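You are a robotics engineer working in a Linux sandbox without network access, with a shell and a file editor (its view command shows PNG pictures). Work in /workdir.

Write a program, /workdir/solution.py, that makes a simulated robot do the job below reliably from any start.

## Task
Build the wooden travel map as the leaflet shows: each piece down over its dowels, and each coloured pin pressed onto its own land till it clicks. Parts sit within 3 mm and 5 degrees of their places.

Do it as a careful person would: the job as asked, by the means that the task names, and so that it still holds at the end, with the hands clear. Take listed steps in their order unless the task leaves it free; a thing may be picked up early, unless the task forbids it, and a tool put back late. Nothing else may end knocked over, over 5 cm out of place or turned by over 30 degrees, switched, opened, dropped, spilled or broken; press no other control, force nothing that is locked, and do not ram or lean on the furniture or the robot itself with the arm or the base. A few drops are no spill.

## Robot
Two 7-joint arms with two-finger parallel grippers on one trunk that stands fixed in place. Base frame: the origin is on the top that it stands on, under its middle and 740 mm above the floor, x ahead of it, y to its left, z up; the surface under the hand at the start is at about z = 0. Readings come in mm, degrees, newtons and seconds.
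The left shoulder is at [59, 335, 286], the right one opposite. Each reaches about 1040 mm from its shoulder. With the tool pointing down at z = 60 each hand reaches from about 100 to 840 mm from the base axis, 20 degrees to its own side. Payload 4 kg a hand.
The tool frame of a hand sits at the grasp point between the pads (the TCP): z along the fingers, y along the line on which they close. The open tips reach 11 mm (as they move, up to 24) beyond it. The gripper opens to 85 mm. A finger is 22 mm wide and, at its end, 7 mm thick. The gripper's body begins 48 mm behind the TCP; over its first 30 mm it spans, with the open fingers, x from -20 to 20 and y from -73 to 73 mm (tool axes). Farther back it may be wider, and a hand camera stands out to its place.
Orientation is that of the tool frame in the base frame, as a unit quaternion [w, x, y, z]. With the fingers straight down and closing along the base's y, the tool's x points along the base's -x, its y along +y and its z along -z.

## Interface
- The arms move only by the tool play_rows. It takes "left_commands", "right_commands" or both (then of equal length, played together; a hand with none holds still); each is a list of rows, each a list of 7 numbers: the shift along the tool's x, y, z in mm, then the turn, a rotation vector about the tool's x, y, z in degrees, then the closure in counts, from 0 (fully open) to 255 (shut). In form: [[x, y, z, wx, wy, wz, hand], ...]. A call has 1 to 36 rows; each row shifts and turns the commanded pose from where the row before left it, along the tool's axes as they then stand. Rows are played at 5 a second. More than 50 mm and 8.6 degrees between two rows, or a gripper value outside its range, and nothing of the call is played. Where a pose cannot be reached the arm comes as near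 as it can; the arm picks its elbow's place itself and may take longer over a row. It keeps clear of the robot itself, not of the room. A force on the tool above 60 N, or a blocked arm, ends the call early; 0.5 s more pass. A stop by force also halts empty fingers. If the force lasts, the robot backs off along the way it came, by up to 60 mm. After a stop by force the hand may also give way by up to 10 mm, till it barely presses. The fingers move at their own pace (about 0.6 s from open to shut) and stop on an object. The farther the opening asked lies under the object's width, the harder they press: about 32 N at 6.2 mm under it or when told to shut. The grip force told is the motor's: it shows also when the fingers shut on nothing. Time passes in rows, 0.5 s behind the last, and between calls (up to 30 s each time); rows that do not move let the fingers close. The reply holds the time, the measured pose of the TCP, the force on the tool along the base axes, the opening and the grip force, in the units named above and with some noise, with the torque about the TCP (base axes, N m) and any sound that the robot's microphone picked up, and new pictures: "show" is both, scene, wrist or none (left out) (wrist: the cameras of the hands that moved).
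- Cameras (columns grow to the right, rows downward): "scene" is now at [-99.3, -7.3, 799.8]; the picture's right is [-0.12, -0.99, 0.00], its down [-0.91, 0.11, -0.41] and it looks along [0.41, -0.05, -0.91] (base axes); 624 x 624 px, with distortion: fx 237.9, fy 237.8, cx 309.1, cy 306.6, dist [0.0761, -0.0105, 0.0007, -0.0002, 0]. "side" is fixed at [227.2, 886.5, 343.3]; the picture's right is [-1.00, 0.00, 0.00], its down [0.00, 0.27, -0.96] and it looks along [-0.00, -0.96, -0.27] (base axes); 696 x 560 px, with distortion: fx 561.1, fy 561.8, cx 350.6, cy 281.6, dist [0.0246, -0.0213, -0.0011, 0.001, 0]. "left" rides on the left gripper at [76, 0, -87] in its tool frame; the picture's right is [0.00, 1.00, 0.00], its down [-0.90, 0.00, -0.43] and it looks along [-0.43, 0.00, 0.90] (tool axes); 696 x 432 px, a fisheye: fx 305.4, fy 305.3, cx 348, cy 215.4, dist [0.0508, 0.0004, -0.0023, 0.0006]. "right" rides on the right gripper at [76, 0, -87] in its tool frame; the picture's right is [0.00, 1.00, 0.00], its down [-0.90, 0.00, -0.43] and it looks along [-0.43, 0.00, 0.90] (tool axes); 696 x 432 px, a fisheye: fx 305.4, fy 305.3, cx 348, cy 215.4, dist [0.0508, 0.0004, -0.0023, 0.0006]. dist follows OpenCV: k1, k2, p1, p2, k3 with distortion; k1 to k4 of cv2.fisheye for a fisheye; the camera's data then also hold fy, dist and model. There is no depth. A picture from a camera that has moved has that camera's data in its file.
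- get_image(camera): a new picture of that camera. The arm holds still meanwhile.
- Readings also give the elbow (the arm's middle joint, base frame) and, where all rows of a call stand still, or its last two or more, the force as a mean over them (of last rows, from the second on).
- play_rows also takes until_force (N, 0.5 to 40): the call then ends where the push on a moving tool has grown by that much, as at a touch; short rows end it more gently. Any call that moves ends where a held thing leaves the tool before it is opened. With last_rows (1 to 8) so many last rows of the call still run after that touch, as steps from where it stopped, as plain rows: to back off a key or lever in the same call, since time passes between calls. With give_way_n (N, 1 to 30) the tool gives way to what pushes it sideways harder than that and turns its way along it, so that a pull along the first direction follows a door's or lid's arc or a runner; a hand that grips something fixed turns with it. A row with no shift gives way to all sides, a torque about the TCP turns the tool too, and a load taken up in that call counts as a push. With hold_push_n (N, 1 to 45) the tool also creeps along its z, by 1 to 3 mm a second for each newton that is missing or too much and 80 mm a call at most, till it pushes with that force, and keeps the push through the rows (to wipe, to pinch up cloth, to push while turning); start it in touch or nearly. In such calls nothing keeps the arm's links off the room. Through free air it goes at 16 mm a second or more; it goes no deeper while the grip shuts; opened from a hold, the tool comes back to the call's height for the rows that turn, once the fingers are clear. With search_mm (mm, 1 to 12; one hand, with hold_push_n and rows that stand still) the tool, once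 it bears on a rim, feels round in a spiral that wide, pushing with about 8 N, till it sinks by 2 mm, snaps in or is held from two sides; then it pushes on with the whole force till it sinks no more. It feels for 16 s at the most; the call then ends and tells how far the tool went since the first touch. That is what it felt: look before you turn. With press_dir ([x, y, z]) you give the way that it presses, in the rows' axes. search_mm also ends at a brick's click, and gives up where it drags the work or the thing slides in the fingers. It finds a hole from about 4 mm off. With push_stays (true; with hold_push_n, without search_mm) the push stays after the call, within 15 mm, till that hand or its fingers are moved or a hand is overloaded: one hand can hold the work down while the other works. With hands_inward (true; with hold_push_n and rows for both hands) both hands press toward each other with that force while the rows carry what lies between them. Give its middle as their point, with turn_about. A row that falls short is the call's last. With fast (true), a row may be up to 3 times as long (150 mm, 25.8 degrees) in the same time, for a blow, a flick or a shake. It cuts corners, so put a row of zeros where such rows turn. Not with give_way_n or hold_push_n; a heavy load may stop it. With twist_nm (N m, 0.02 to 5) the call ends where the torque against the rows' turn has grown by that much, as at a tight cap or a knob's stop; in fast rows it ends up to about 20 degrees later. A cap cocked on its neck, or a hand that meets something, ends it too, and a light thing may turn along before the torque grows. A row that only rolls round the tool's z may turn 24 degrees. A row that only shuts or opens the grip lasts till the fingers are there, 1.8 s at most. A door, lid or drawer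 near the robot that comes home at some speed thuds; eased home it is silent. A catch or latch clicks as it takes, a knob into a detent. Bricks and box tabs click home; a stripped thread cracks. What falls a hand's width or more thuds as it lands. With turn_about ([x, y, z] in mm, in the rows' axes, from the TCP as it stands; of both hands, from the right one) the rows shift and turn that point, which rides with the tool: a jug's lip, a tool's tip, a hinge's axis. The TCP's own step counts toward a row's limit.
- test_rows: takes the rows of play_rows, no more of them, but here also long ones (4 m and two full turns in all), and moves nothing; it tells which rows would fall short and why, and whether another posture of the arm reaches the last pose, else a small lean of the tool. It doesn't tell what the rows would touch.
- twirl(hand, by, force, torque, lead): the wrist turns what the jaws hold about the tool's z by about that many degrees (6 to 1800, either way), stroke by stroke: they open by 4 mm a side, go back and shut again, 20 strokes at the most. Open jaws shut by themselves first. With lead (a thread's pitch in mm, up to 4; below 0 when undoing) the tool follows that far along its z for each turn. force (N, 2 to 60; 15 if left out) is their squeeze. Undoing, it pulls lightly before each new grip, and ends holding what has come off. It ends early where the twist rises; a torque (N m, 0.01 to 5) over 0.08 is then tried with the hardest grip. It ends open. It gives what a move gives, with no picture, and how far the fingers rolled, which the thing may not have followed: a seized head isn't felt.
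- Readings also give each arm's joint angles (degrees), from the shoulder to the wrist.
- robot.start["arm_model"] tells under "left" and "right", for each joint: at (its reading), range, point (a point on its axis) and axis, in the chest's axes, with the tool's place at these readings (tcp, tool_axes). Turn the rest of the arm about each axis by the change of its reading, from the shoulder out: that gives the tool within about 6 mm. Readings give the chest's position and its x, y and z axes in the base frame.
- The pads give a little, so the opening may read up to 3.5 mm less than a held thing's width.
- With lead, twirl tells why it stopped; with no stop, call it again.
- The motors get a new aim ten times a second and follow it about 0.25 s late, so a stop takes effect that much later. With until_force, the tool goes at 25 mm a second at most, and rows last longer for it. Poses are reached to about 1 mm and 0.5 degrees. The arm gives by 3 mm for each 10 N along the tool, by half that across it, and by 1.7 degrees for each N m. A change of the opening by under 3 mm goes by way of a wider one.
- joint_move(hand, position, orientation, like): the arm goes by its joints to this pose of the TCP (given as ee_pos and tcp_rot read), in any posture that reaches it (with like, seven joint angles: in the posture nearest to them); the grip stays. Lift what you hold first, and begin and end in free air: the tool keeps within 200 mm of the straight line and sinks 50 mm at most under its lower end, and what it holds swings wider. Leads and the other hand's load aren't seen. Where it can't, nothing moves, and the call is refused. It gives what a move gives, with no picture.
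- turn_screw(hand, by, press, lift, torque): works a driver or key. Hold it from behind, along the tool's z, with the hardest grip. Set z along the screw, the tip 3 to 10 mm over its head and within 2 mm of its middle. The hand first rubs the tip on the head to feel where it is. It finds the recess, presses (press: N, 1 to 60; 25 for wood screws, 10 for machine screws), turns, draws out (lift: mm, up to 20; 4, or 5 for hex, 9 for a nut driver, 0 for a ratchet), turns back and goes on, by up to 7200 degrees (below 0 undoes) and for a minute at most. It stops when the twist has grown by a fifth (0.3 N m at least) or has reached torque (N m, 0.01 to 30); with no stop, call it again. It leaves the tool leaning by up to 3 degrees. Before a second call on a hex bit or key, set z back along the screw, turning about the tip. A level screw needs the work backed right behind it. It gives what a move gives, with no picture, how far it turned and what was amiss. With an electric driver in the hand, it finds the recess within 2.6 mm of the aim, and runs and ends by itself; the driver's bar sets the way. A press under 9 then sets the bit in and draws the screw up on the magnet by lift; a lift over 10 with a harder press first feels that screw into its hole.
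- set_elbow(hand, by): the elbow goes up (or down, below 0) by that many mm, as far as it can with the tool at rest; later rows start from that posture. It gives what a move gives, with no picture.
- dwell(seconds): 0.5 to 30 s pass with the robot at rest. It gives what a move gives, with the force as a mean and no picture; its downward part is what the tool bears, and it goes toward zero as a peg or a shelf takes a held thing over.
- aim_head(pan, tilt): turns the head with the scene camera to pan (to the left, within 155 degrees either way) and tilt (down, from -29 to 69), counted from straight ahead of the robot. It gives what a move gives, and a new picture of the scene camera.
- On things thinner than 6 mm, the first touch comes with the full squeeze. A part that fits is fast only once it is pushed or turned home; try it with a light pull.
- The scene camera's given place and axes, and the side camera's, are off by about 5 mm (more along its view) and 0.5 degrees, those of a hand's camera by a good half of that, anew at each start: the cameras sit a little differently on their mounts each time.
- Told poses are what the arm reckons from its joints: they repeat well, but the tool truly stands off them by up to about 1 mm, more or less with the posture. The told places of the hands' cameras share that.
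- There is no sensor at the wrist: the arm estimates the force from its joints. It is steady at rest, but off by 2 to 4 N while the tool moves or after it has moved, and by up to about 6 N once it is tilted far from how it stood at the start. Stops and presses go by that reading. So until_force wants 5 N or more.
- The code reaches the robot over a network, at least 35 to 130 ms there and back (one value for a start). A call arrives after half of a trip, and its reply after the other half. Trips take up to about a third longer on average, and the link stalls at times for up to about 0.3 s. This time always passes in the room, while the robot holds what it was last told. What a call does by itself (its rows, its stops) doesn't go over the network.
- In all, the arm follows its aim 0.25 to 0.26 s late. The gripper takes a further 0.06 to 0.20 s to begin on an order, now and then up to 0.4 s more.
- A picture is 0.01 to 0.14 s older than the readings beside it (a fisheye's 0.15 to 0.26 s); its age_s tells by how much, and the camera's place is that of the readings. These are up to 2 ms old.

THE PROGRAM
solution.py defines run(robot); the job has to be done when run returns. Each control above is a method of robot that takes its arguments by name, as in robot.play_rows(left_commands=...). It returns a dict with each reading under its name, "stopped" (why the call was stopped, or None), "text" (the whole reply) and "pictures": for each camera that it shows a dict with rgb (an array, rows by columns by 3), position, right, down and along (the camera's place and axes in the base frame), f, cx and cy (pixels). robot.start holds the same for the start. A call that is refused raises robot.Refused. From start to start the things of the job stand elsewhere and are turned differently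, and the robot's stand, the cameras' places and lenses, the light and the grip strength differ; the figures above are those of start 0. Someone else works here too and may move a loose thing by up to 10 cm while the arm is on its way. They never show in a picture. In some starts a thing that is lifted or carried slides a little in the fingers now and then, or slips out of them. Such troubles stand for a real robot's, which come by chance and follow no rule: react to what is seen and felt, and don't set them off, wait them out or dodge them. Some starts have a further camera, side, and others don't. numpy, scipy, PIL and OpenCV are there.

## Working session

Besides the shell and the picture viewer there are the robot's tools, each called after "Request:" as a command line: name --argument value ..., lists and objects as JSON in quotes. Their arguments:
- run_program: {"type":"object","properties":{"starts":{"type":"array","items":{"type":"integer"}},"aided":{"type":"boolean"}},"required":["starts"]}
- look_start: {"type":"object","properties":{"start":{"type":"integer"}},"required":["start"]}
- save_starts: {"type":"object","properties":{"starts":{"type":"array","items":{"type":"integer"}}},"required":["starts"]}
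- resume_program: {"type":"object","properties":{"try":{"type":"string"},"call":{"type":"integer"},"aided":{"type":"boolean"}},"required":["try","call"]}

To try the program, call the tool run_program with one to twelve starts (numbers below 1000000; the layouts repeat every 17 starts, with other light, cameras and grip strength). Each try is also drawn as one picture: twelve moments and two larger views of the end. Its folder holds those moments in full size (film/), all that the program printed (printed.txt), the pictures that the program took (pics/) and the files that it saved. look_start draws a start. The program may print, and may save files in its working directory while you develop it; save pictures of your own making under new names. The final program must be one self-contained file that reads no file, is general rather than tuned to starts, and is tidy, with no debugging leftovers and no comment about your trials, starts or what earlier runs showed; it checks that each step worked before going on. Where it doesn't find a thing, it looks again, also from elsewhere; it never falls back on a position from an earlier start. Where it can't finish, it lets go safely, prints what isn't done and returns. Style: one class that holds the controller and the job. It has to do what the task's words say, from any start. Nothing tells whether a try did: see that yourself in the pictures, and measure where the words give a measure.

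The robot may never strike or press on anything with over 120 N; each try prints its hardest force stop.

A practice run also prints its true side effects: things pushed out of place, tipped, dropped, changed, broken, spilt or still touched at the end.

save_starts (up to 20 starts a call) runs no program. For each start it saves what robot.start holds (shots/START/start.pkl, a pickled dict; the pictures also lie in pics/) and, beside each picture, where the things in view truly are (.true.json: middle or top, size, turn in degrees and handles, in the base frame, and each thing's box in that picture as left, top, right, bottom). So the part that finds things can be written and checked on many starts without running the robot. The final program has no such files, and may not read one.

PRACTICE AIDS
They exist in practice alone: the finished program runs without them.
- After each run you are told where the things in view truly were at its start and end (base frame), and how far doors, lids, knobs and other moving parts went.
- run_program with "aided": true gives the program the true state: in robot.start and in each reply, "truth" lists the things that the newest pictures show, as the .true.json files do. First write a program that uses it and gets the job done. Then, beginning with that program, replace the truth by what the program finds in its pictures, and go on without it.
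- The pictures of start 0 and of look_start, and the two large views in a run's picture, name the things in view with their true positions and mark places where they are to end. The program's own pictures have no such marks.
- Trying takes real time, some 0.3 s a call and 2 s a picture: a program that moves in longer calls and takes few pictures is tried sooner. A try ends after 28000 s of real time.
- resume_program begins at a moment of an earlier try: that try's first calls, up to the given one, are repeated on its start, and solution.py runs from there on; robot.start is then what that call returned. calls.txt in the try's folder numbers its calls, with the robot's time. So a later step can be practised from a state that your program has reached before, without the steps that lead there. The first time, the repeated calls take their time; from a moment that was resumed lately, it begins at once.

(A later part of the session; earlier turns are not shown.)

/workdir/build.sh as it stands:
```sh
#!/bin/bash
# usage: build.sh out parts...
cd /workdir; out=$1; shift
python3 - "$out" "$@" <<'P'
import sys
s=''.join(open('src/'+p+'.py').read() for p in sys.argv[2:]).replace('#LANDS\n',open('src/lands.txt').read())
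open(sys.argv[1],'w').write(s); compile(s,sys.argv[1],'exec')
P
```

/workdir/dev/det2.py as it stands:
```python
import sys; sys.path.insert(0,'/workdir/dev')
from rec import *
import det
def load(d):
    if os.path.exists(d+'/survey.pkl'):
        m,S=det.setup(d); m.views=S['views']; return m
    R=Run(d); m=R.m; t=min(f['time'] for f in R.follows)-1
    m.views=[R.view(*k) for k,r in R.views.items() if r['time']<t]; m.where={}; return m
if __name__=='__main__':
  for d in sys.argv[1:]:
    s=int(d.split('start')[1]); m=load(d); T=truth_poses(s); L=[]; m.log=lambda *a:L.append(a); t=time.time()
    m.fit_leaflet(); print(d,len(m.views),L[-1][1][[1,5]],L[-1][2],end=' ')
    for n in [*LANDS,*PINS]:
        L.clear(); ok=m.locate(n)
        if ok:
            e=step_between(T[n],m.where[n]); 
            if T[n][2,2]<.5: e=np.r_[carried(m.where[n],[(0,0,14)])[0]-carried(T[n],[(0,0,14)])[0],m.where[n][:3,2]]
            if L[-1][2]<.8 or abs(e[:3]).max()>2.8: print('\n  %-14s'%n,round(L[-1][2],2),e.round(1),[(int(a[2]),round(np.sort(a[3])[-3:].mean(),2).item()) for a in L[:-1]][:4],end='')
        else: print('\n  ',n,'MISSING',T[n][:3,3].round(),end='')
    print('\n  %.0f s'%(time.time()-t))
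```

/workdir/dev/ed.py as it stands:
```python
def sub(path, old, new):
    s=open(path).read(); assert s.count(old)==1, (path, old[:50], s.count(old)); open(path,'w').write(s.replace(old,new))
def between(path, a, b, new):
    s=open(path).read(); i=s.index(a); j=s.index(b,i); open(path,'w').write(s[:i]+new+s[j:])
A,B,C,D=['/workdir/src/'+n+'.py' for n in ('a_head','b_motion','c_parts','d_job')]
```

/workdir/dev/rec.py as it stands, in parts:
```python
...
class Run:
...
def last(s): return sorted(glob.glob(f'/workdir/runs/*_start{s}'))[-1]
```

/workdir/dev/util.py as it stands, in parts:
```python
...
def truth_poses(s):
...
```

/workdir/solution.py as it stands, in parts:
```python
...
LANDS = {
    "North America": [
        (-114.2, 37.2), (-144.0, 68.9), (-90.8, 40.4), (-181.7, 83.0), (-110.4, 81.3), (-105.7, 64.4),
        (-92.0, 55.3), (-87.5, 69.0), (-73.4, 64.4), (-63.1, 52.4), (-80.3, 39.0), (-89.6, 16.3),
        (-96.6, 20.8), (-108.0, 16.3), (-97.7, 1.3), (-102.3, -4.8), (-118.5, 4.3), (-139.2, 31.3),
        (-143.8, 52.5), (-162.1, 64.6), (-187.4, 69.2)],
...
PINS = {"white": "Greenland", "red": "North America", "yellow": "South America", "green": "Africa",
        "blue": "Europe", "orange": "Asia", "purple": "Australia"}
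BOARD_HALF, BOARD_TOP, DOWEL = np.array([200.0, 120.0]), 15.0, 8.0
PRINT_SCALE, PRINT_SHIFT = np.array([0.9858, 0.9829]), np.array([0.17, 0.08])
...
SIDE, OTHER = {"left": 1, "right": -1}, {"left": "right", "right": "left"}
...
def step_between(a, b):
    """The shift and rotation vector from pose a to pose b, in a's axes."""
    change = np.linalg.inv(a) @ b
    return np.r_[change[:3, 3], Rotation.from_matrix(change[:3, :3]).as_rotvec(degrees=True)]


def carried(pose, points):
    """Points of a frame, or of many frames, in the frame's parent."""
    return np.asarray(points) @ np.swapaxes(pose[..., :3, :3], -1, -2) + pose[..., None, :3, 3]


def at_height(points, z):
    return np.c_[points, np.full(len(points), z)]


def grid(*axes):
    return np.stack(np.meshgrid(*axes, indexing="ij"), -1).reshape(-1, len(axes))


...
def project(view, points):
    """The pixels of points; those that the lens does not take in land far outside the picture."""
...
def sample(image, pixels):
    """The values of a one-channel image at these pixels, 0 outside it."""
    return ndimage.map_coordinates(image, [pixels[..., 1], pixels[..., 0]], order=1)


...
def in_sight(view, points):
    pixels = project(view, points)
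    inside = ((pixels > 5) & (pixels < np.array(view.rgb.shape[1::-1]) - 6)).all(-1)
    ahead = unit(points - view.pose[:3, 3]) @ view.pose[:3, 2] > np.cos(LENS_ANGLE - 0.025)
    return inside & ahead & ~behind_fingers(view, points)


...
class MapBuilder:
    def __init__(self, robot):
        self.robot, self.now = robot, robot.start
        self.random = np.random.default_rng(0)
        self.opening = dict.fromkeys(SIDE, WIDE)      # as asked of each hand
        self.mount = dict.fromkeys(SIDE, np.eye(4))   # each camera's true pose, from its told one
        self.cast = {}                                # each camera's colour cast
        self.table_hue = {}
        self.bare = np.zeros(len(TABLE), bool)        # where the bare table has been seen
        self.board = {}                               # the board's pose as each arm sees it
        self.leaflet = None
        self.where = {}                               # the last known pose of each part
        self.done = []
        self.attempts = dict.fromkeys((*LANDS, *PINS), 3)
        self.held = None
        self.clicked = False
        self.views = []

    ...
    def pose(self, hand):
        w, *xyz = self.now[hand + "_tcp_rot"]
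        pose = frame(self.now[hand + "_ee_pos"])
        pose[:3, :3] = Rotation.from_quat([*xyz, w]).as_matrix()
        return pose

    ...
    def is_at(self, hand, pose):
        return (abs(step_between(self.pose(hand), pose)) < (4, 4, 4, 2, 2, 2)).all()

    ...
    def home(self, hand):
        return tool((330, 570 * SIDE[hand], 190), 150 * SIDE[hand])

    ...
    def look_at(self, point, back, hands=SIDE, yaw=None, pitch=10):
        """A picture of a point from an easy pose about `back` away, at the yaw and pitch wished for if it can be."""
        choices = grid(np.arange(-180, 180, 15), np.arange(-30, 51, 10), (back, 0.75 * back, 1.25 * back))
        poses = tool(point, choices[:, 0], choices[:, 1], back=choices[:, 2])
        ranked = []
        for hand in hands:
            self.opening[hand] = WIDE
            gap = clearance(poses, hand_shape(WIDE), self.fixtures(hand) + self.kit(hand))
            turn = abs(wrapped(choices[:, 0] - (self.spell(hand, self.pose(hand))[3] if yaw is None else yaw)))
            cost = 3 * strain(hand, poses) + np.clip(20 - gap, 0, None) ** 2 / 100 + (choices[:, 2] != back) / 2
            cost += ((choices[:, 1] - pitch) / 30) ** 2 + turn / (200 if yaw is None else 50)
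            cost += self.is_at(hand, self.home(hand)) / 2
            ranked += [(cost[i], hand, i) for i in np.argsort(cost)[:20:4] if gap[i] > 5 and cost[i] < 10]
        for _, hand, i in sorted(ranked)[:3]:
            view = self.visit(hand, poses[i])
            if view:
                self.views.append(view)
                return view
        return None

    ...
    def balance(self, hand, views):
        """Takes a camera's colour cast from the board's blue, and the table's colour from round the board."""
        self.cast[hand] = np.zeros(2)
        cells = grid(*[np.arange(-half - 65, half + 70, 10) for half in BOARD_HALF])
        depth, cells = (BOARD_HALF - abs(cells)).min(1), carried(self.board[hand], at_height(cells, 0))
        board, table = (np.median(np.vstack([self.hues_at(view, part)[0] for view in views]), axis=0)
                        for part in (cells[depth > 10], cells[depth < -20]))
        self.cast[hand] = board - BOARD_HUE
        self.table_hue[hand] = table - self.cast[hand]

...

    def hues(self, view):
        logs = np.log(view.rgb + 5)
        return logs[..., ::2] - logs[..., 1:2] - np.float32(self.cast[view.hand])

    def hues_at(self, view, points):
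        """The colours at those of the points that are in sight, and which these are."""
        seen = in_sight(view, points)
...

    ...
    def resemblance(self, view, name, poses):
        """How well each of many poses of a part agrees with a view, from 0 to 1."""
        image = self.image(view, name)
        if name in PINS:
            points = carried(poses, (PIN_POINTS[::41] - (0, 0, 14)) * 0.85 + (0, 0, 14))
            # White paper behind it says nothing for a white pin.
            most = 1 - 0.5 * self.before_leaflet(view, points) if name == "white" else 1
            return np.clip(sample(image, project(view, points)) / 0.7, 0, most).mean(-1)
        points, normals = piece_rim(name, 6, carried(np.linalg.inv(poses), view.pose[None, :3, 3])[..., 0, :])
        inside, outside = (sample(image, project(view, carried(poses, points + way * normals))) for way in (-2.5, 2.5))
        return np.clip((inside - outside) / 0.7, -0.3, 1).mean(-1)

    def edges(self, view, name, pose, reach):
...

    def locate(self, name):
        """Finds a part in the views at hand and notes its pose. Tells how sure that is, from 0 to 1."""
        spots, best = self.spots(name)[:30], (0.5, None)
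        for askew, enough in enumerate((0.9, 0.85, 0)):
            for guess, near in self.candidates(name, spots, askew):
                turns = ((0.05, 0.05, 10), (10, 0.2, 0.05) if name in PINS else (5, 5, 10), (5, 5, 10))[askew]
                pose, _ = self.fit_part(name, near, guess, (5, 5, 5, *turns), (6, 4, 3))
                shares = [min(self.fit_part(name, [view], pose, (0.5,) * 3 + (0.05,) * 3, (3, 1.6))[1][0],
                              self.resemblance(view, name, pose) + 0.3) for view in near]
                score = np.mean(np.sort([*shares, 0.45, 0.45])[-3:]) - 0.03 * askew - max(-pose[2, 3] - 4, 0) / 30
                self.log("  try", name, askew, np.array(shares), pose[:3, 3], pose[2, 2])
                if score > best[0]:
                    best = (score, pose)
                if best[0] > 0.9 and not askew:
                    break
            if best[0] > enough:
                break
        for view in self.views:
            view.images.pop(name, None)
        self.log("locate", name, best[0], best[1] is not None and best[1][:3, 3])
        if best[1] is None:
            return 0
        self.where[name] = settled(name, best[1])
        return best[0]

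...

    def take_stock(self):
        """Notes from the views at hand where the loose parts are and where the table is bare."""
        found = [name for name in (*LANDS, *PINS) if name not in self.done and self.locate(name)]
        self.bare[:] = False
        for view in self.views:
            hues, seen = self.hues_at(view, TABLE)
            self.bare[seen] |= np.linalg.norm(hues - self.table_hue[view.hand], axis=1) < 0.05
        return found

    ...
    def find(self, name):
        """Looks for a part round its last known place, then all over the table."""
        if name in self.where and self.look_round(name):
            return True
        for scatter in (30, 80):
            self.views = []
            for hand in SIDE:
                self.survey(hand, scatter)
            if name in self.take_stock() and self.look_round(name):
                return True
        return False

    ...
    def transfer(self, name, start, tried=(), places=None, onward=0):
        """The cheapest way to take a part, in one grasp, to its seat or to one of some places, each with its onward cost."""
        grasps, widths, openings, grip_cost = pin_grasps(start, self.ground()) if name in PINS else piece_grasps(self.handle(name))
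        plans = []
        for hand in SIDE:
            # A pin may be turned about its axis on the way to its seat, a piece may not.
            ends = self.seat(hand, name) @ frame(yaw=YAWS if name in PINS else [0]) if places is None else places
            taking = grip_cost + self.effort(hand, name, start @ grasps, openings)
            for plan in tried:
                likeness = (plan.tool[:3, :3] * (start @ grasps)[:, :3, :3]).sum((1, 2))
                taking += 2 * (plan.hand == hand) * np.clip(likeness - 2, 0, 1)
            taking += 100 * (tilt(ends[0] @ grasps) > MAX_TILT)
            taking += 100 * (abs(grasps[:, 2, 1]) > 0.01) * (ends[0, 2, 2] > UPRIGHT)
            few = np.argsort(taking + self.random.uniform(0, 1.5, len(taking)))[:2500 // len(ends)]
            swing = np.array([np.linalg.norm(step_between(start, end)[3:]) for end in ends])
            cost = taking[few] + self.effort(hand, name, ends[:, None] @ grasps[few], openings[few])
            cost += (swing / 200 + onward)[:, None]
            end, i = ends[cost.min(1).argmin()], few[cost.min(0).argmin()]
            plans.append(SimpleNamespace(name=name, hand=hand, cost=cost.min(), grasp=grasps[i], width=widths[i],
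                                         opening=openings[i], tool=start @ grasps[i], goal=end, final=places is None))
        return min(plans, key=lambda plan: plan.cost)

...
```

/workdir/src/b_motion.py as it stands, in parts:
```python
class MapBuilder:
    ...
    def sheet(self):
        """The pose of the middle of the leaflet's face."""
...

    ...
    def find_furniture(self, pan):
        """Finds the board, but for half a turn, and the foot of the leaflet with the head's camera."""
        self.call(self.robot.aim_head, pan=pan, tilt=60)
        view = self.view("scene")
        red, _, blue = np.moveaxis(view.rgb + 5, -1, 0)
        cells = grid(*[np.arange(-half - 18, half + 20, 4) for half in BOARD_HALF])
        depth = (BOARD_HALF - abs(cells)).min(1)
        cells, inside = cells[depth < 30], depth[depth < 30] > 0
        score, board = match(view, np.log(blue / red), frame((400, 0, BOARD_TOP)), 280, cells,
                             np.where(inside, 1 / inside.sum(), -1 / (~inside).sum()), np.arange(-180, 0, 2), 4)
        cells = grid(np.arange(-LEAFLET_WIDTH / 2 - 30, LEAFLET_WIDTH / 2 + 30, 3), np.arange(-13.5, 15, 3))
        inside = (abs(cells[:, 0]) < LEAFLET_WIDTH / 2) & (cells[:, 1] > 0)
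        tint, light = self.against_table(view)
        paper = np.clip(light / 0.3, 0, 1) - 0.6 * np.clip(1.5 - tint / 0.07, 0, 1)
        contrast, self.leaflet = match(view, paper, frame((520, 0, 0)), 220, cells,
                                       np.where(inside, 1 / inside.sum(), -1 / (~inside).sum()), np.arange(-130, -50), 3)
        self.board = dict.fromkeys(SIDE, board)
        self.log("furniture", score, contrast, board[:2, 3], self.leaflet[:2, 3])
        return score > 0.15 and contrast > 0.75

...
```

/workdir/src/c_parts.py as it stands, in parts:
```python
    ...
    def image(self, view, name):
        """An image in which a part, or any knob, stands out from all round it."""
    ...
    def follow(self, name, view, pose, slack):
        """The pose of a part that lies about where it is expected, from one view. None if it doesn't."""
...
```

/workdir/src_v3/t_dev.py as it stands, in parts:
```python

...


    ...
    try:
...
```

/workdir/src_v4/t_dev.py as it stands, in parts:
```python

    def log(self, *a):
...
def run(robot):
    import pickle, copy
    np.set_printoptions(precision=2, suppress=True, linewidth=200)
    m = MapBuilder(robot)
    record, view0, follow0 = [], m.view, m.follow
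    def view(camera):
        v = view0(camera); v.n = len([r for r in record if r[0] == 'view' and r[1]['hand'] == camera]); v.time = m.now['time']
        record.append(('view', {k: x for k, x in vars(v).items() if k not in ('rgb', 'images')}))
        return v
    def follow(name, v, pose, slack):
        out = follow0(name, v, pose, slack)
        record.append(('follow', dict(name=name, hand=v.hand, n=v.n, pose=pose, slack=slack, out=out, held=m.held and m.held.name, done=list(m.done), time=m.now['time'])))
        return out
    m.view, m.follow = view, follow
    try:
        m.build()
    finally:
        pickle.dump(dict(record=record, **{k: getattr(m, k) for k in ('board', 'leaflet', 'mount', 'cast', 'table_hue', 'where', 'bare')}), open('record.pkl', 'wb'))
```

View /workdir/tmp/m.png

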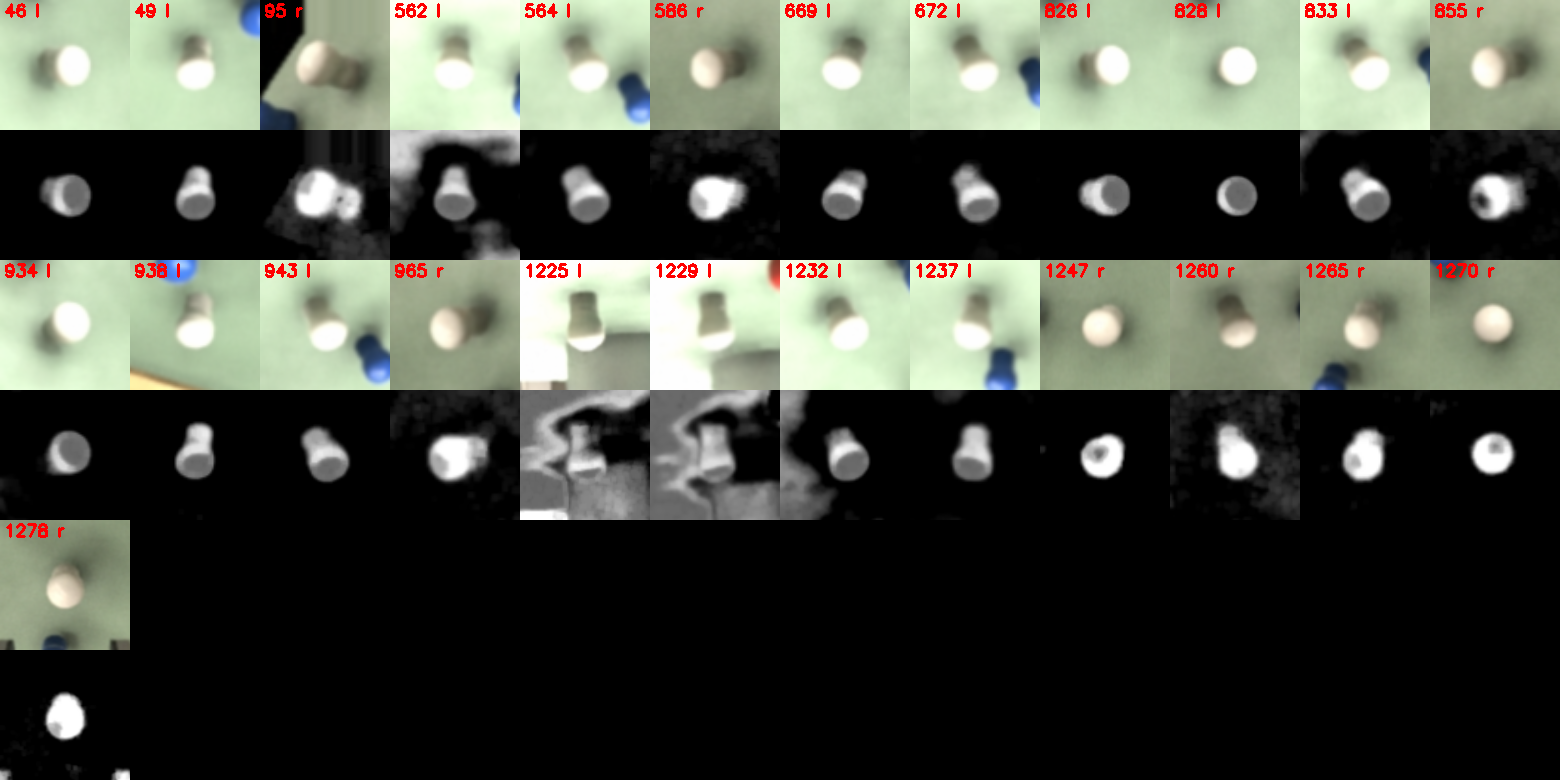

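```bash
cd /workdir; grep -v "  try" runs/017_start39/log.txt | grep "compass" | head -14 | cut -c1-150; echo; grep -v "  try" runs/017_start39/log.txt | awk '$1>=240 && $1<=790' | grep -v -E "locate (red|yellow|white|green|blue|orange|purple|compass|Austr)|align" | cut -c1-140
```

```text
  122 locate compass rose 0.94 [ 495.46 -197.85    0.29]
  606 locate compass rose 0.97 [ 495.42 -198.06    0.57]
  713 locate compass rose 0.98 [ 495.33 -198.34    0.33]
  875 locate compass rose 0.8 [ 495.09 -198.04    0.93]
  986 locate compass rose 0.97 [ 495.14 -197.82    0.7 ]
 1148 plan compass rose right 0.13 True 34.0 [ 495.14 -197.82   35.6  -135.1     0.      0.  ] [ 353.45  230.12   49.48 -161.15   -0.05    0.07]
 1151 follow compass rose 0.88 [ 0.5  -0.28 -0.4  -0.    0.   -0.21] 0.93
 1156 grip compass rose 12.8 [ 0.28 -0.43 -0.7   0.28  0.24  0.13]
 1163 follow compass rose 0.92 [-0.   -0.53 -0.18 -1.42  0.01  0.03] 0.72
 1163 seat compass rose [-0.    0.    0.01] [ -0.28   2.01 -46.2    1.31  -0.17  -0.22]
 1189 follow compass rose 0.88 [ 0.13  0.93 -0.58 -1.23 -2.55  0.97] 0.75
 1189 seat compass rose [-0.    0.    0.11] [  1.44  -2.26 -45.04   1.18   2.69   0.19]
 1215 follow compass rose 0.88 [ 2.93  0.32  0.3  -0.08  0.07  0.64] 0.9
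 1215 RESULT compass rose True 1214.6

  246 lower 0.21 False False [-0.5 -0.3  3.2] [-0.5 -0.1]
  250 follow Greenland 0.96 [ 0.27  0.69  0.14 -0.16 -0.02  0.21] 0.96
  250 RESULT Greenland True 249.9
  250 plan Europe left 2.02 True 34.0 [198.78 449.25  40.19 217.51 -20.     0.  ] [495.5   73.19  52.32  19.02 -19.94  -0.02]
  259 follow Europe 0.85 [-0.32 -0.53 -0.97 -0.   -0.   -0.02] 0.59
  265 grip Europe 12.8 [-0.4   0.39 -0.2  -0.38 -0.19  0.1 ]
  277 follow Europe 0.69 [-0.29 -1.32 -1.54  3.7  -0.35  1.43] 0.54
  277 follow Europe 0.71 [-0.08 -0.42 -2.44  3.76 -0.89  1.07] 0.54
  277 board 723 726 [437.17  98.17  15.24]
  277 seat Europe [-0.    0.   -0.02] [ -0.36  -2.44 -43.11  -3.86   1.07  -0.91]
  281 lower 3.67 True False [-0.6  1.2  0.2] [-1.   0.3]
  290 SEARCH [-3.44 -2.4   2.17] False
  294 follow Europe 0.87 [ 1.58 -0.57  0.16 -0.11 -0.3  -0.55] 0.76
  294 RESULT Europe True 293.8
  294 plan Asia left 0.73 True 34.0 [552.48 466.58  35.93 274.22   0.     0.  ] [499.21  -5.86  50.03 129.04  -0.     0.06]
  303 follow Asia 0.87 [ 0.46  0.2  -0.03  0.01 -0.02 -0.05] 0.53
  308 grip Asia 12.8 [-0.13  0.19 -0.6   0.09 -0.22 -0.04]
  309 LOST Asia None [552.4 467.3  94.9]
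  309 RESULT Asia False 309.4
  332 locate Asia 0.8 [549.78 470.28   0.2 ]
  332 plan Asia left 0.75 True 34.0 [549.78 470.28  35.1  179.28   0.     0.  ] [499.21  -5.86  50.03  29.04   0.06  -0.01]
  337 follow Asia 0.69 [-0.19 -0.36  1.27  0.   -0.01 -0.09] 0.48
  337 follow Asia 0.69 [-0.19 -0.36  1.27  0.   -0.01 -0.09] 0.48
  342 grip Asia 12.8 [ 0.05  0.03  0.53 -0.34  0.    0.24]
  350 DROP Asia [513.55 129.62  95.59]
  353 LOST Asia None [512.9 129.8  95.8]
  353 RESULT Asia False 352.9
  370 locate Asia 0.72 [509.44 135.04  37.35]
  386 locate Asia 0.68 [509.27 134.99  37.63]
  386 plan Asia left 0.5 True 34.0 [513.01 125.13  72.6  112.41 -10.37  -0.48] [500.03  -3.73  51.58  69.04  10.05   0.03]
  395 follow Asia 0.72 [ 0.17 -0.01  0.79  0.19 -0.09 -0.21] 0.75
  395 follow Asia 0.73 [ 0.19 -0.02  0.8   0.19 -0.1  -0.22] 0.75
  400 grip Asia 12.8 [0.18 0.56 0.38 0.01 0.25 0.01]
  403 LOST Asia stopped in row 7 (left hand): the held thing left the tool; the commanded pose is now the measured one [508.7  82.1 138.6]
  403 NOT ARRIVED Asia stopped in row 7 (left hand): the held thing left the tool; the commanded pose is now the measured one
  403 RESULT Asia False 403.1
  418 locate Asia 0.64 [520.88 124.12  33.52]
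  437 locate Asia 0.7 [520.53 123.77  33.92]
  437 plan Asia right 0.51 True 34.0 [529.28 116.25  68.57 -34.57  11.9    1.93] [497.62  -4.58  51.32 -70.97 -10.07  -0.05]
  441 follow Asia 0.82 [-0.63 -0.6   0.13 -0.58 -0.13  0.05] 0.81
  446 grip Asia 12.8 [-0.18 -0.24  0.09  0.02 -0.23  0.17]
  452 follow Asia 0.94 [0.38 0.57 0.13 0.67 0.71 0.15] 0.76
  452 board 301 305 [435.27  96.4   14.73]
  452 seat Asia [0.   0.   0.01] [  1.55  -1.78 -45.53  -0.38  -0.53  -0.28]
  456 lower 0.28 False False [-0.2 -2.2  4.9] [0.2 0.2]
  460 follow Asia 0.87 [ 0.17  0.35  0.32  0.26  0.47 -0.35] 0.86
  460 RESULT Asia True 460.1
  460 plan Africa left 0.25 True 34.0 [205.7  550.14  39.32 189.74 -10.     0.  ] [432.55  68.82  51.59 188.88 -10.05   0.03]
  468 follow Africa 0.77 [ 0.76 -0.2  -1.67  0.   -0.   -0.24] 0.61
  468 follow Africa 0.77 [ 0.76 -0.2  -1.67  0.   -0.   -0.24] 0.61
  473 grip Africa 12.8 [ 0.12  0.59 -0.17  0.1  -0.31 -0.18]
  481 follow Africa 0.94 [-0.22 -0.06 -1.32 -1.32  0.09  0.33] 0.6
  481 board 368 385 [436.49  97.21  15.33]
  481 seat Africa [-0.   -0.    0.19] [  0.92   1.02 -42.23   1.3   -0.29  -0.48]
  488 lower -0.5 False False [-1.   0.8  3.9] [0.6 0.2]
  492 follow Africa 0.99 [ 0.14  0.57  0.63  0.43  0.04 -0.28] 0.91
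  492 RESULT Africa True 492.0
  492 plan South America right 0.89 True 34.0 [ 652.59 -200.68   34.82  -53.65    0.      0.  ] [ 384.51  150.03   49.58 -231.14    0.05    
  500 follow South America 1.0 [-0.16 -1.   -0.71 -0.   -0.    0.1 ] 0.91
  505 grip South America 12.8 [ 1.15 -0.26  0.69 -0.06 -0.1   0.31]
  513 DROP South America [475.39  31.5   95.73]
  516 LOST South America None [475.1  31.5  94.7]
  516 RESULT South America False 516.1
  534 locate South America 0.57 [479.63  31.47  23.92]
  550 locate South America 0.54 [479.57  31.73  23.59]
  606 locate South America 0.58 [479.99  32.07  24.24]
  639 locate South America 0.59 [479.66  31.34  24.34]
  657 locate South America 0.59 [479.66  31.29  24.18]
  713 locate South America 0.62 [480.36  31.89  23.79]
  744 locate South America 0.6 [479.72  31.23  24.29]
  761 locate South America 0.55 [479.51  31.48  24.  ]
  772 locate North America 0.74 [453.94 214.51  15.68]
  772 locate Greenland 0.94 [511.55 153.95  15.68]
  772 locate Europe 0.69 [498.74  71.9   15.93]
  772 locate Asia 0.61 [496.53  -7.42  16.06]
  772 locate Africa 0.82 [430.46  67.53  15.77]
  772 BOARD [435.51  96.23  15.12] 5
  772 plan South America left 0.3 True 34.0 [479.51  31.48  58.9  188.06   0.     0.  ] [384.32 149.86  50.03 128.91  -0.     0.06]
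  786 follow South America 0.63 [ 1.04  0.72  0.08 -0.   -0.   -0.28] 0.3
  786 follow South America 0.63 [ 1.04  0.72  0.08 -0.   -0.   -0.28] 0.3
  786 RESULT South America False 785.5
```

```bash
cd /workdir/dev; python3 - <<'E'
from ed import *
sub(C,'''    def hues(self, view):
        logs = np.log(view.rgb + 5)
        return logs[..., ::2] - logs[..., 1:2] - np.float32(self.cast[view.hand])
''','''    def hues(self, view):
        """Each pixel's colour without the camera's cast, of which an overexposed pixel has none."""
        logs, exposed = np.log(view.rgb + 5), np.clip((252 - view.rgb.min(-1, keepdims=True)) / 30, 0, 1)
        return logs[..., ::2] - logs[..., 1:2] - exposed * np.float32(self.cast[view.hand])
''')
sub(B,'''        self.table_hue = {}
''','''        self.glare = dict.fromkeys(SIDE, 0)           # the cost of using each camera, if it overexposes
        self.table_hue = {}
''')
sub(B,'cost += self.is_at(hand, self.home(hand)) / 2\n','cost += self.is_at(hand, self.home(hand)) / 2\n')
sub(B,'ranked += [(cost[i], hand, i) for i','ranked += [(cost[i] + self.glare[hand], hand, i) for i')
sub(B,'''        self.cast[hand] = np.zeros(2)
''','''        self.cast[hand], self.glare[hand] = np.zeros(2), 15 * np.mean([view.rgb.max(-1) > 250 for view in views])
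''')
sub(B,'"""Takes a camera\'s colour cast from the board\'s blue, and the table\'s colour from round the board."""','"""Takes a camera\'s glare, its colour cast from the board\'s blue, and the table\'s colour from round the board."""')
sub(D,'taking = grip_cost + self.effort','taking = grip_cost + self.glare[hand] + self.effort')
sub(C,'''    def locate(self, name):
        """Finds a part in the views at hand and notes its pose. Tells how sure that is, from 0 to 1."""
        spots, best = self.spots(name)[:30], (0.5, None)''','''    def locate(self, name, least=0.5):
        """Finds a part in the views at hand and notes its pose. Tells how sure that is, from `least` to 1, else 0."""
        spots, best = self.spots(name)[:30], (least, None)''')
sub(D,'''    def take_stock(self):
        """Notes from the views at hand where the loose parts are and where the table is bare."""
        found = [name for name in (*LANDS, *PINS) if name not in self.done and self.locate(name)]''','''    def take_stock(self, sought):
        """Notes from the views at hand where the loose parts are and where the table is bare. Gives those found."""
        loose = [name for name in PARTS if name not in self.done]
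        found = [name for name in loose if self.locate(name, 0.5 if name in sought else 0.7)]''')
sub(D,'if name in self.take_stock() and','if name in self.take_stock([name]) and')
sub(D,'        self.take_stock()\n','        self.take_stock(PARTS)\n')
sub(A,'BOARD_HALF, BOARD_TOP, DOWEL =','PARTS = (*LANDS, *PINS)\nBOARD_HALF, BOARD_TOP, DOWEL =')
sub(B,'dict.fromkeys((*LANDS, *PINS), 3)','dict.fromkeys(PARTS, 3)')
E
cd ..; sed -i "s/'table_hue', 'where'/'table_hue', 'glare', 'where'/" src/t_dev.py src/t_stress.py; ./build.sh solution.py a_head b_motion c_parts d_job t_dev; cd dev; cat > glare.py <<'E'
from det2 import *
# usage: glare.py gain runs...   (gain brings the board's brightness to that of a camera that overexposes)
target=float(sys.argv[1])
for d in sys.argv[2:]:
    s=int(d.split('start')[1]); m=load(d); T=truth_poses(s); L=[]; m.log=lambda *a:L.append(a)
    cells=carried(m.board['left'],at_height(grid(np.arange(-150,151,30),np.arange(-90,91,30)),0))
    for h in SIDE:
        vs=[v for v in m.views if v.hand==h]
        b=np.median(np.concatenate([sample(v.rgb[...,1],project(v,cells[in_sight(v,cells)])) for v in vs[:6]]))
        if target:
            for v in vs: v.rgb=np.minimum(v.rgb*target/b,255).astype(np.float32)
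        m.balance(h,vs[:6]); print(s,h,'board %.0f glare %.1f'%(b,m.glare[h]),end='; ')
    for n in PARTS:
        L.clear(); ok=m.locate(n)
        if ok:
            e=step_between(T[n],m.where[n])
            if T[n][2,2]<.5: e=np.r_[carried(m.where[n],[(0,0,14)])[0]-carried(T[n],[(0,0,14)])[0],m.where[n][:3,2]]
            if ok<.7 or abs(e[:3]).max()>4: print('\n  %-14s'%n,round(ok,2),e[:3].round(1),end='')
        else: print('\n  ',n,'MISSING',T[n][:3,3].round(),end='')
    print(flush=True)
E
python3 glare.py 0 ../runs/017_start39 ../runs/014_start30 ../runs/014_start18
```

```text
39 left board 157 glare 2.8; 39 right board 99 glare 0.2; 
  Europe         0.64 [ 0.7 -0.2  2.9]
30 left board 125 glare 0.8; 30 right board 95 glare 0.0; 
18 left board 103 glare 0.1; 18 right board 109 glare 0.2; 
```

```bash
cd /workdir/dev; (timeout 570 python3 glare.py 157 ../runs/014_start19 ../runs/014_start24 ../runs/014_start29 ../runs/017_start34 > ../tmp/g1.txt &  timeout 570 python3 glare.py 157 ../runs/015_start25 ../runs/017_start35 ../runs/017_start54 ../runs/017_start62 > ../tmp/g2.txt; wait); cat ../tmp/g1.txt ../tmp/g2.txt
```

```text
19 left board 83 glare 3.4; 19 right board 67 glare 3.2; 
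  North America  0.64 [-0.5 -0.5  1.5]
  Europe         0.59 [-0.3 -0.8  4.3]
   orange MISSING [191. -52.   0.]
24 left board 82 glare 3.8; 24 right board 78 glare 3.9; 
   white MISSING [141. 296.   0.]
29 left board 74 glare 3.4; 29 right board 78 glare 3.0; 
  Africa         0.64 [ 0.2 -1.1  2.3]
34 left board 81 glare 3.4; 34 right board 79 glare 3.0; 
   white MISSING [206. 280.   0.]
25 left board 88 glare 3.2; 25 right board 74 glare 3.8; 
  Asia           0.62 [0.3 1.  1.8]
  Africa         0.64 [-1.1 -0.7  1.5]
   white MISSING [114. 174.   0.]
  orange         0.51 [-0.9 -3.1 25.5]
35 left board 72 glare 3.6; 35 right board 69 glare 3.3; 
54 left board 74 glare 3.8; 54 right board 75 glare 2.9; 
   white MISSING [263.  -5.   6.]
   orange MISSING [168. -47.   0.]
62 left board 86 glare 3.4; 62 right board 71 glare 4.4; 
```

```bash
cd /workdir/dev; python3 - <<'E'
from ed import *
between(C,'    def hues(self','    def hues_at(','''    def hues(self, view):
        """Each pixel's colour, without the camera's cast. Overexposed pixels take a neighbour's, or are white."""
        if "hues" not in view.images:
            _, nearest = ndimage.distance_transform_edt(view.rgb.max(-1) > 250, return_indices=True)
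            logs = np.log(view.rgb + 5)[tuple(nearest)]
            view.images["hues"] = logs[..., ::2] - logs[..., 1:2]
        coloured = np.clip((250 - view.rgb.min(-1, keepdims=True)) / 15, 0, 1)
        return coloured * (view.images["hues"] - np.float32(self.cast[view.hand]))

''')
E
cd ..; ./build.sh solution.py a_head b_motion c_parts d_job t_dev; cd dev; (timeout 570 python3 glare.py 157 ../runs/014_start19 ../runs/014_start24 ../runs/014_start29 ../runs/017_start34 > ../tmp/g1.txt &  timeout 570 python3 glare.py 157 ../runs/015_start25 ../runs/017_start35 ../runs/017_start54 ../runs/017_start62 > ../tmp/g2.txt; wait); cat ../tmp/g1.txt ../tmp/g2.txt
```

```text
19 left board 83 glare 3.4; 19 right board 67 glare 3.2; 
  Europe         0.71 [-0.2 -0.8  4.2]
  yellow         0.69 [-4.9 -0.1 -2.5]
  orange         0.57 [-0.2  0.   0.5]
24 left board 82 glare 3.8; 24 right board 78 glare 3.9; 
  yellow         0.57 [ 0.3  0.1 -0.3]
29 left board 74 glare 3.4; 29 right board 78 glare 3.0; 
34 left board 81 glare 3.4; 34 right board 79 glare 3.0; 
25 left board 88 glare 3.2; 25 right board 74 glare 3.8; 
   Asia MISSING [367. 532.   0.]
35 left board 72 glare 3.6; 35 right board 69 glare 3.3; 
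  Asia           0.66 [0.1 1.1 1.7]
54 left board 74 glare 3.8; 54 right board 75 glare 2.9; 
  white          0.67 [ 0.8 -0.4  5.1]
  orange         0.58 [0.5 0.9 1.8]
62 left board 86 glare 3.4; 62 right board 71 glare 4.4; 
```

```bash
cd /workdir/dev; cp ../src/c_parts.py ../tmp/c_fill.py; python3 - <<'E'
from ed import *
sub(C,'''            _, nearest = ndimage.distance_transform_edt(view.rgb.max(-1) > 250, return_indices=True)
            logs = np.log(view.rgb + 5)[tuple(nearest)]
''','''            distance, nearest = ndimage.distance_transform_edt(view.rgb.max(-1) > 250, return_indices=True)
            logs = np.log(np.where(distance[..., None] < 6, view.rgb[tuple(nearest)], view.rgb) + 5)
''')
E
cd ..; ./build.sh solution.py a_head b_motion c_parts d_job t_dev; cd dev; (timeout 570 python3 glare.py 157 ../runs/014_start19 ../runs/014_start24 ../runs/014_start29 ../runs/017_start34 > ../tmp/g1.txt &  timeout 570 python3 glare.py 157 ../runs/015_start25 ../runs/017_start35 ../runs/017_start54 ../runs/017_start62 > ../tmp/g2.txt; wait); cat ../tmp/g1.txt ../tmp/g2.txt | cut -c1-60
```

```text
19 left board 83 glare 3.4; 19 right board 67 glare 3.2; 
  Europe         0.69 [-0.4 -0.8  3.8]
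  yellow         0.77 [-4.3 -0.2 -2.2]
   orange MISSING [191. -52.   0.]
24 left board 82 glare 3.8; 24 right board 78 glare 3.9; 
  yellow         0.59 [ 0.5  0.  -0.4]
29 left board 74 glare 3.4; 29 right board 78 glare 3.0; 
  Africa         0.65 [ 0.8 -0.8  2.2]
34 left board 81 glare 3.4; 34 right board 79 glare 3.0; 
  Africa         0.69 [-0.4  0.3  1.5]
25 left board 88 glare 3.2; 25 right board 74 glare 3.8; 
  Asia           0.69 [0.3 0.9 1.7]
  Africa         0.66 [-1.3 -0.7  0.7]
  white          0.77 [-1.  10.2  1.4]
35 left board 72 glare 3.6; 35 right board 69 glare 3.3; 
  Asia           0.67 [0.1 1.1 1.9]
54 left board 74 glare 3.8; 54 right board 75 glare 2.9; 
   white MISSING [263.  -5.   6.]
  orange         0.59 [0.4 0.8 1.9]
62 left board 86 glare 3.4; 62 right board 71 glare 4.4; 
  white          0.54 [ 62.9 -93.6   8.1]
  orange         0.64 [1.  0.6 0.6]
```

```bash
cd /workdir; cp tmp/c_fill.py src/c_parts.py; ./build.sh solution.py a_head b_motion c_parts d_job t_dev; cd dev; cat > tmp1.py <<'E'
from rec import *
R=Run(last(39)); m=R.m; final=dict(m.where)
def test(t0,t1,names,done):
    m.views=[R.view(*k) for k,r in R.views.items() if t0<=r['time']<=t1]; m.done=done; m.where={}
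    print(t0,len(m.views),''.join(v.hand[0] for v in m.views)[:8],[(n[:5],round(float(m.locate(n)),2),m.where.get(n,np.eye(4))[:3,3].round().tolist()) for n in names],flush=True)
test(551,606,['white','South America'],[]); test(790,875,['white','South America'],[]); test(517,534,['South America'],[]); test(535,550,['South America'],[])
test(1767,1778,['white','orange','compass rose','yellow'],[]); test(1809,1829,['white'],[]); test(1830,1854,['orange'],[]); test(2024,2036,['white','orange','compass rose','yellow'],[])
n=0
for f in R.follows:
    if f['hand']=='left' and f['name'] in ('orange','white','Europe','South America','Asia','yellow'):
        v=R.view(f['hand'],f['n']); m.held=None; L=[]; m.log=lambda *a:L.append(a); out=m.follow(f['name'],v,f['pose'],f['slack'])
        print(int(f['time']),f['name'],f['out'] is not None,out is not None,round(max(a[2] for a in L),2),end=' | ')
E
(timeout 570 python3 tmp1.py > ../tmp/g1.txt & timeout 570 python3 glare.py 0 ../runs/017_start39 ../runs/014_start30 ../runs/014_start18 ../runs/011_start23 ../runs/014_start31 > ../tmp/g2.txt; wait); cat ../tmp/g1.txt; echo; cat ../tmp/g2.txt
```

```text
551 15 llllllll [('white', 0.92, [155.0, 193.0, 1.0]), ('South', 0.58, [480.0, 32.0, 24.0])]
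790 21 llllllll [('white', 0.94, [155.0, 193.0, 0.0]), ('South', 0.63, [480.0, 32.0, 24.0])]
517 4 rrrr [('South', 0.64, [480.0, 31.0, 24.0])]
535 3 rrr [('South', 0.54, [480.0, 32.0, 24.0])]
1767 3 lll [('white', 0.78, [512.0, 149.0, 38.0]), ('orang', 0.56, [500.0, -13.0, 35.0]), ('compa', 0.77, [354.0, 223.0, 17.0]), ('yello', 0.54, [386.0, 143.0, 27.0])]
1809 3 lll [('white', 0.78, [513.0, 149.0, 36.0])]
1830 2 ll [('orang', 0.63, [501.0, -14.0, 29.0])]
2024 4 llll [('white', 0.78, [513.0, 149.0, 37.0]), ('orang', 0.0, [0.0, 0.0, 0.0]), ('compa', 0.85, [354.0, 223.0, 17.0]), ('yello', 0.78, [386.0, 143.0, 29.0])]
258 Europe True True 0.64 | 276 Europe True True 0.71 | 293 Europe True True 0.87 | 303 Asia True True 0.87 | 337 Asia True True 0.66 | 394 Asia True True 0.72 | 785 South America False False 0.63 | 1055 South America True True 0.63 | 1065 South America True True 0.95 | 1076 South America True True 0.95 | 1225 white False False 0.31 | 1362 white True True 0.99 | 1373 white True True 0.7 | 1381 white True True 0.88 | 1499 yellow True True 0.62 | 1538 yellow True True 0.99 | 1551 yellow True True 0.89 | 1551 South America True True 0.98 | 1559 yellow True True 0.61 | 1686 Europe True True 0.75 | 1745 orange True True 0.89 | 1754 orange True True 0.87 | 1754 Asia True True 0.8 | 1766 orange False False 0.42 | 
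39 left board 157 glare 2.8; 39 right board 99 glare 0.2; 
  Europe         0.62 [ 0.6 -0.1  3. ]
30 left board 125 glare 0.8; 30 right board 95 glare 0.0; 
18 left board 103 glare 0.1; 18 right board 109 glare 0.2; 
23 left board 107 glare 0.2; 23 right board 94 glare 0.0; 
31 left board 86 glare 0.0; 31 right board 75 glare 0.0; 
```

```bash
cd /workdir/dev; cat > tmp1.py <<'E'
from rec import *
R=Run(last(39)); m=R.m
tiles=[]
for (t0,t1,P) in ((517,550,(480,32,30)),(780,790,(480,32,30)),(404,445,(520,124,40))):
  P=np.array(P,float); k=0
  for (h,n),r in sorted(R.views.items(),key=lambda kv:kv[1]['time']):
    if not t0<=r['time']<=t1: continue
    v=R.view(h,n); d=np.linalg.norm(v.pose[:3,3]-P); k+=1
    if not in_sight(v,P[None])[0] or k%2==0: continue
    u=project(v,P[None])[0]; s=int(305*75/d)
    f=lambda im:cv2.resize(cv2.getRectSubPix(im.astype(np.float32),(2*s,2*s),tuple(map(float,u))),(220,220)).clip(0,255).astype(np.uint8)
    im=np.vstack([f(v.rgb),np.dstack([f(255*m.image(v,'Asia'))]*3),np.dstack([f(1500*m.image(v,'contrast'))]*3)])
    cv2.putText(im,'%d %s'%(r['time'],h[0]),(4,16),0,.55,(255,0,0),2); tiles.append(im)
print(len(tiles)); sheet(tiles[:3]+tiles[4:6]+tiles[-2:],7)
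E
python3 tmp1.py
```

```text
9
```

View /workdir/tmp/m.png

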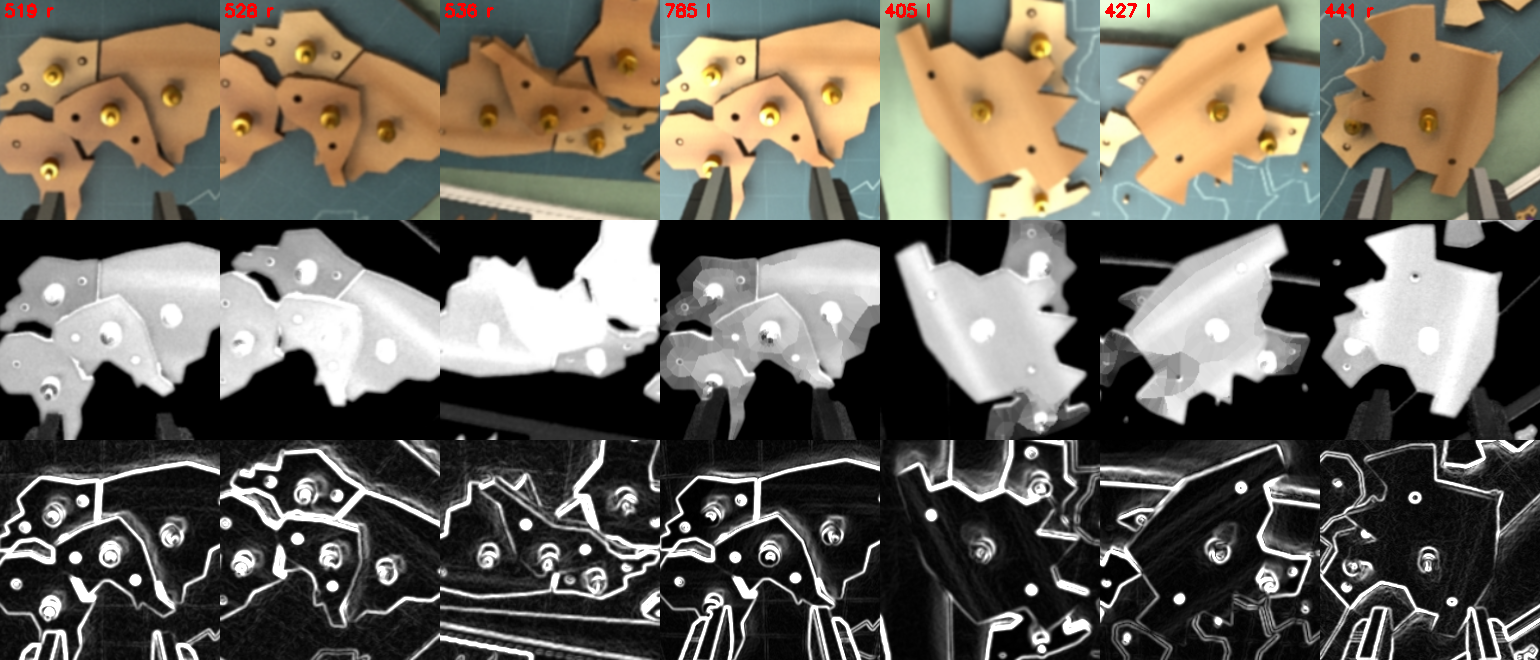

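```bash
cd /workdir; cp solution.py tmp/sol_before.py; cd dev; python3 - <<'E'
from ed import *
sub(C,'''        return np.clip((inside - outside) / 0.7, -0.3, 1).mean(-1)
''','''        # On other wood only a line of shadow shows where it ends.
        seam = np.clip(sample(self.image(view, "contrast"), project(view, carried(poses, points))) / 0.15, 0, 0.6)
        return np.clip((inside - outside + seam * np.minimum(inside, outside)) / 0.7, -0.3, 1).mean(-1)
''')
E
cd ..; ./build.sh solution.py a_head b_motion c_parts d_job t_dev; cd dev; cat > tmp1.py <<'E'
from rec import *
R=Run(last(39)); m=R.m
def test(t0,t1,names,done):
    m.views=[R.view(*k) for k,r in R.views.items() if t0<=r['time']<=t1]; m.done=done; m.where={}
    print(t0,len(m.views),''.join(v.hand[0] for v in m.views)[:8],[(n[:5],round(float(m.locate(n)),2),m.where.get(n,np.eye(4))[:3,3].round().tolist()) for n in names],flush=True)
S='South America'
test(551,606,[S],[]); test(517,534,[S],[]); test(535,550,[S],[]); test(607,639,[S],[]); test(640,657,[S],[]); test(354,370,['Asia'],[]); test(371,386,['Asia'],[]); test(404,418,['Asia'],[]); test(419,437,['Asia'],[]); test(762,772,list(LANDS)[:5],[])
for s in (39,62,45):
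  R=Run(last(s) if s!=45 else '/workdir/runs/015_start45'); m=R.m
  for f in R.follows:
    if f['name'] in LANDS and f['out'] is None:
        v=R.view(f['hand'],f['n']); m.held=None; L=[]; m.log=lambda *a:L.append(a); out=m.follow(f['name'],v,f['pose'],f['slack'])
        print(s,int(f['time']),f['name'],f['held'],out is not None,[(round(a[2],2).item(),round(a[4],2).item()) for a in L])
E
(timeout 570 python3 tmp1.py > ../tmp/g1.txt & timeout 570 python3 glare.py 0 ../runs/017_start39 ../runs/017_start40 ../runs/017_start35 ../runs/017_start62 ../runs/017_start34 ../runs/017_start54 ../runs/015_start25 > ../tmp/g2.txt; wait); cat ../tmp/g1.txt; echo; cat ../tmp/g2.txt
```

```text
551 15 llllllll [('South', 0.58, [480.0, 32.0, 24.0])]
517 4 rrrr [('South', 0.64, [480.0, 31.0, 24.0])]
535 3 rrr [('South', 0.54, [480.0, 32.0, 24.0])]
607 3 rrr [('South', 0.59, [480.0, 31.0, 24.0])]
640 3 rrr [('South', 0.59, [480.0, 31.0, 24.0])]
354 4 llll [('Asia', 0.71, [509.0, 135.0, 37.0])]
371 2 ll [('Asia', 0.59, [509.0, 135.0, 38.0])]
404 2 ll [('Asia', 0.6, [521.0, 124.0, 34.0])]
419 2 ll [('Asia', 0.61, [521.0, 124.0, 34.0])]
762 3 rrr [('North', 0.74, [454.0, 215.0, 16.0]), ('Green', 0.94, [511.0, 154.0, 16.0]), ('Europ', 0.62, [499.0, 72.0, 16.0]), ('Asia', 0.53, [496.0, -8.0, 17.0]), ('Afric', 0.78, [430.0, 68.0, 16.0])]
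39 785 South America None True [(0.63, 0.6299999952316284), (0.63, 0.6299999952316284)]
39 1405 North America red False [(0.0, 0.019999999552965164), (0.01, 0.03999999910593033)]
62 960 Africa green False [(0.51, 0.30000001192092896), (0.51, 0.30000001192092896)]
62 1153 Australia purple True [(0.62, 0.41999998688697815), (0.63, 0.41999998688697815)]
45 879 Europe blue False [(0.47, 0.550000011920929), (0.46, 0.550000011920929)]
45 992 Australia purple False [(0.07, 0.03999999910593033), (0.03, 0.23000000417232513)]
45 1188 Greenland white False [(0.08, 0.1899999976158142), (0.13, 0.2800000011920929)]
45 1279 Greenland white False [(0.05, 0.15000000596046448), (0.15, 0.27000001072883606)]

39 left board 157 glare 2.8; 39 right board 99 glare 0.2; 
  Europe         0.62 [ 0.6 -0.1  3. ]
40 left board 76 glare 0.0; 40 right board 77 glare 0.0; 
35 left board 72 glare 0.0; 35 right board 69 glare 0.0; 
62 left board 86 glare 0.0; 62 right board 71 glare 0.0; 
34 left board 81 glare 0.0; 34 right board 79 glare 0.0; 
54 left board 74 glare 0.0; 54 right board 75 glare 0.0; 
25 left board 88 glare 0.0; 25 right board 74 glare 0.0; 
```

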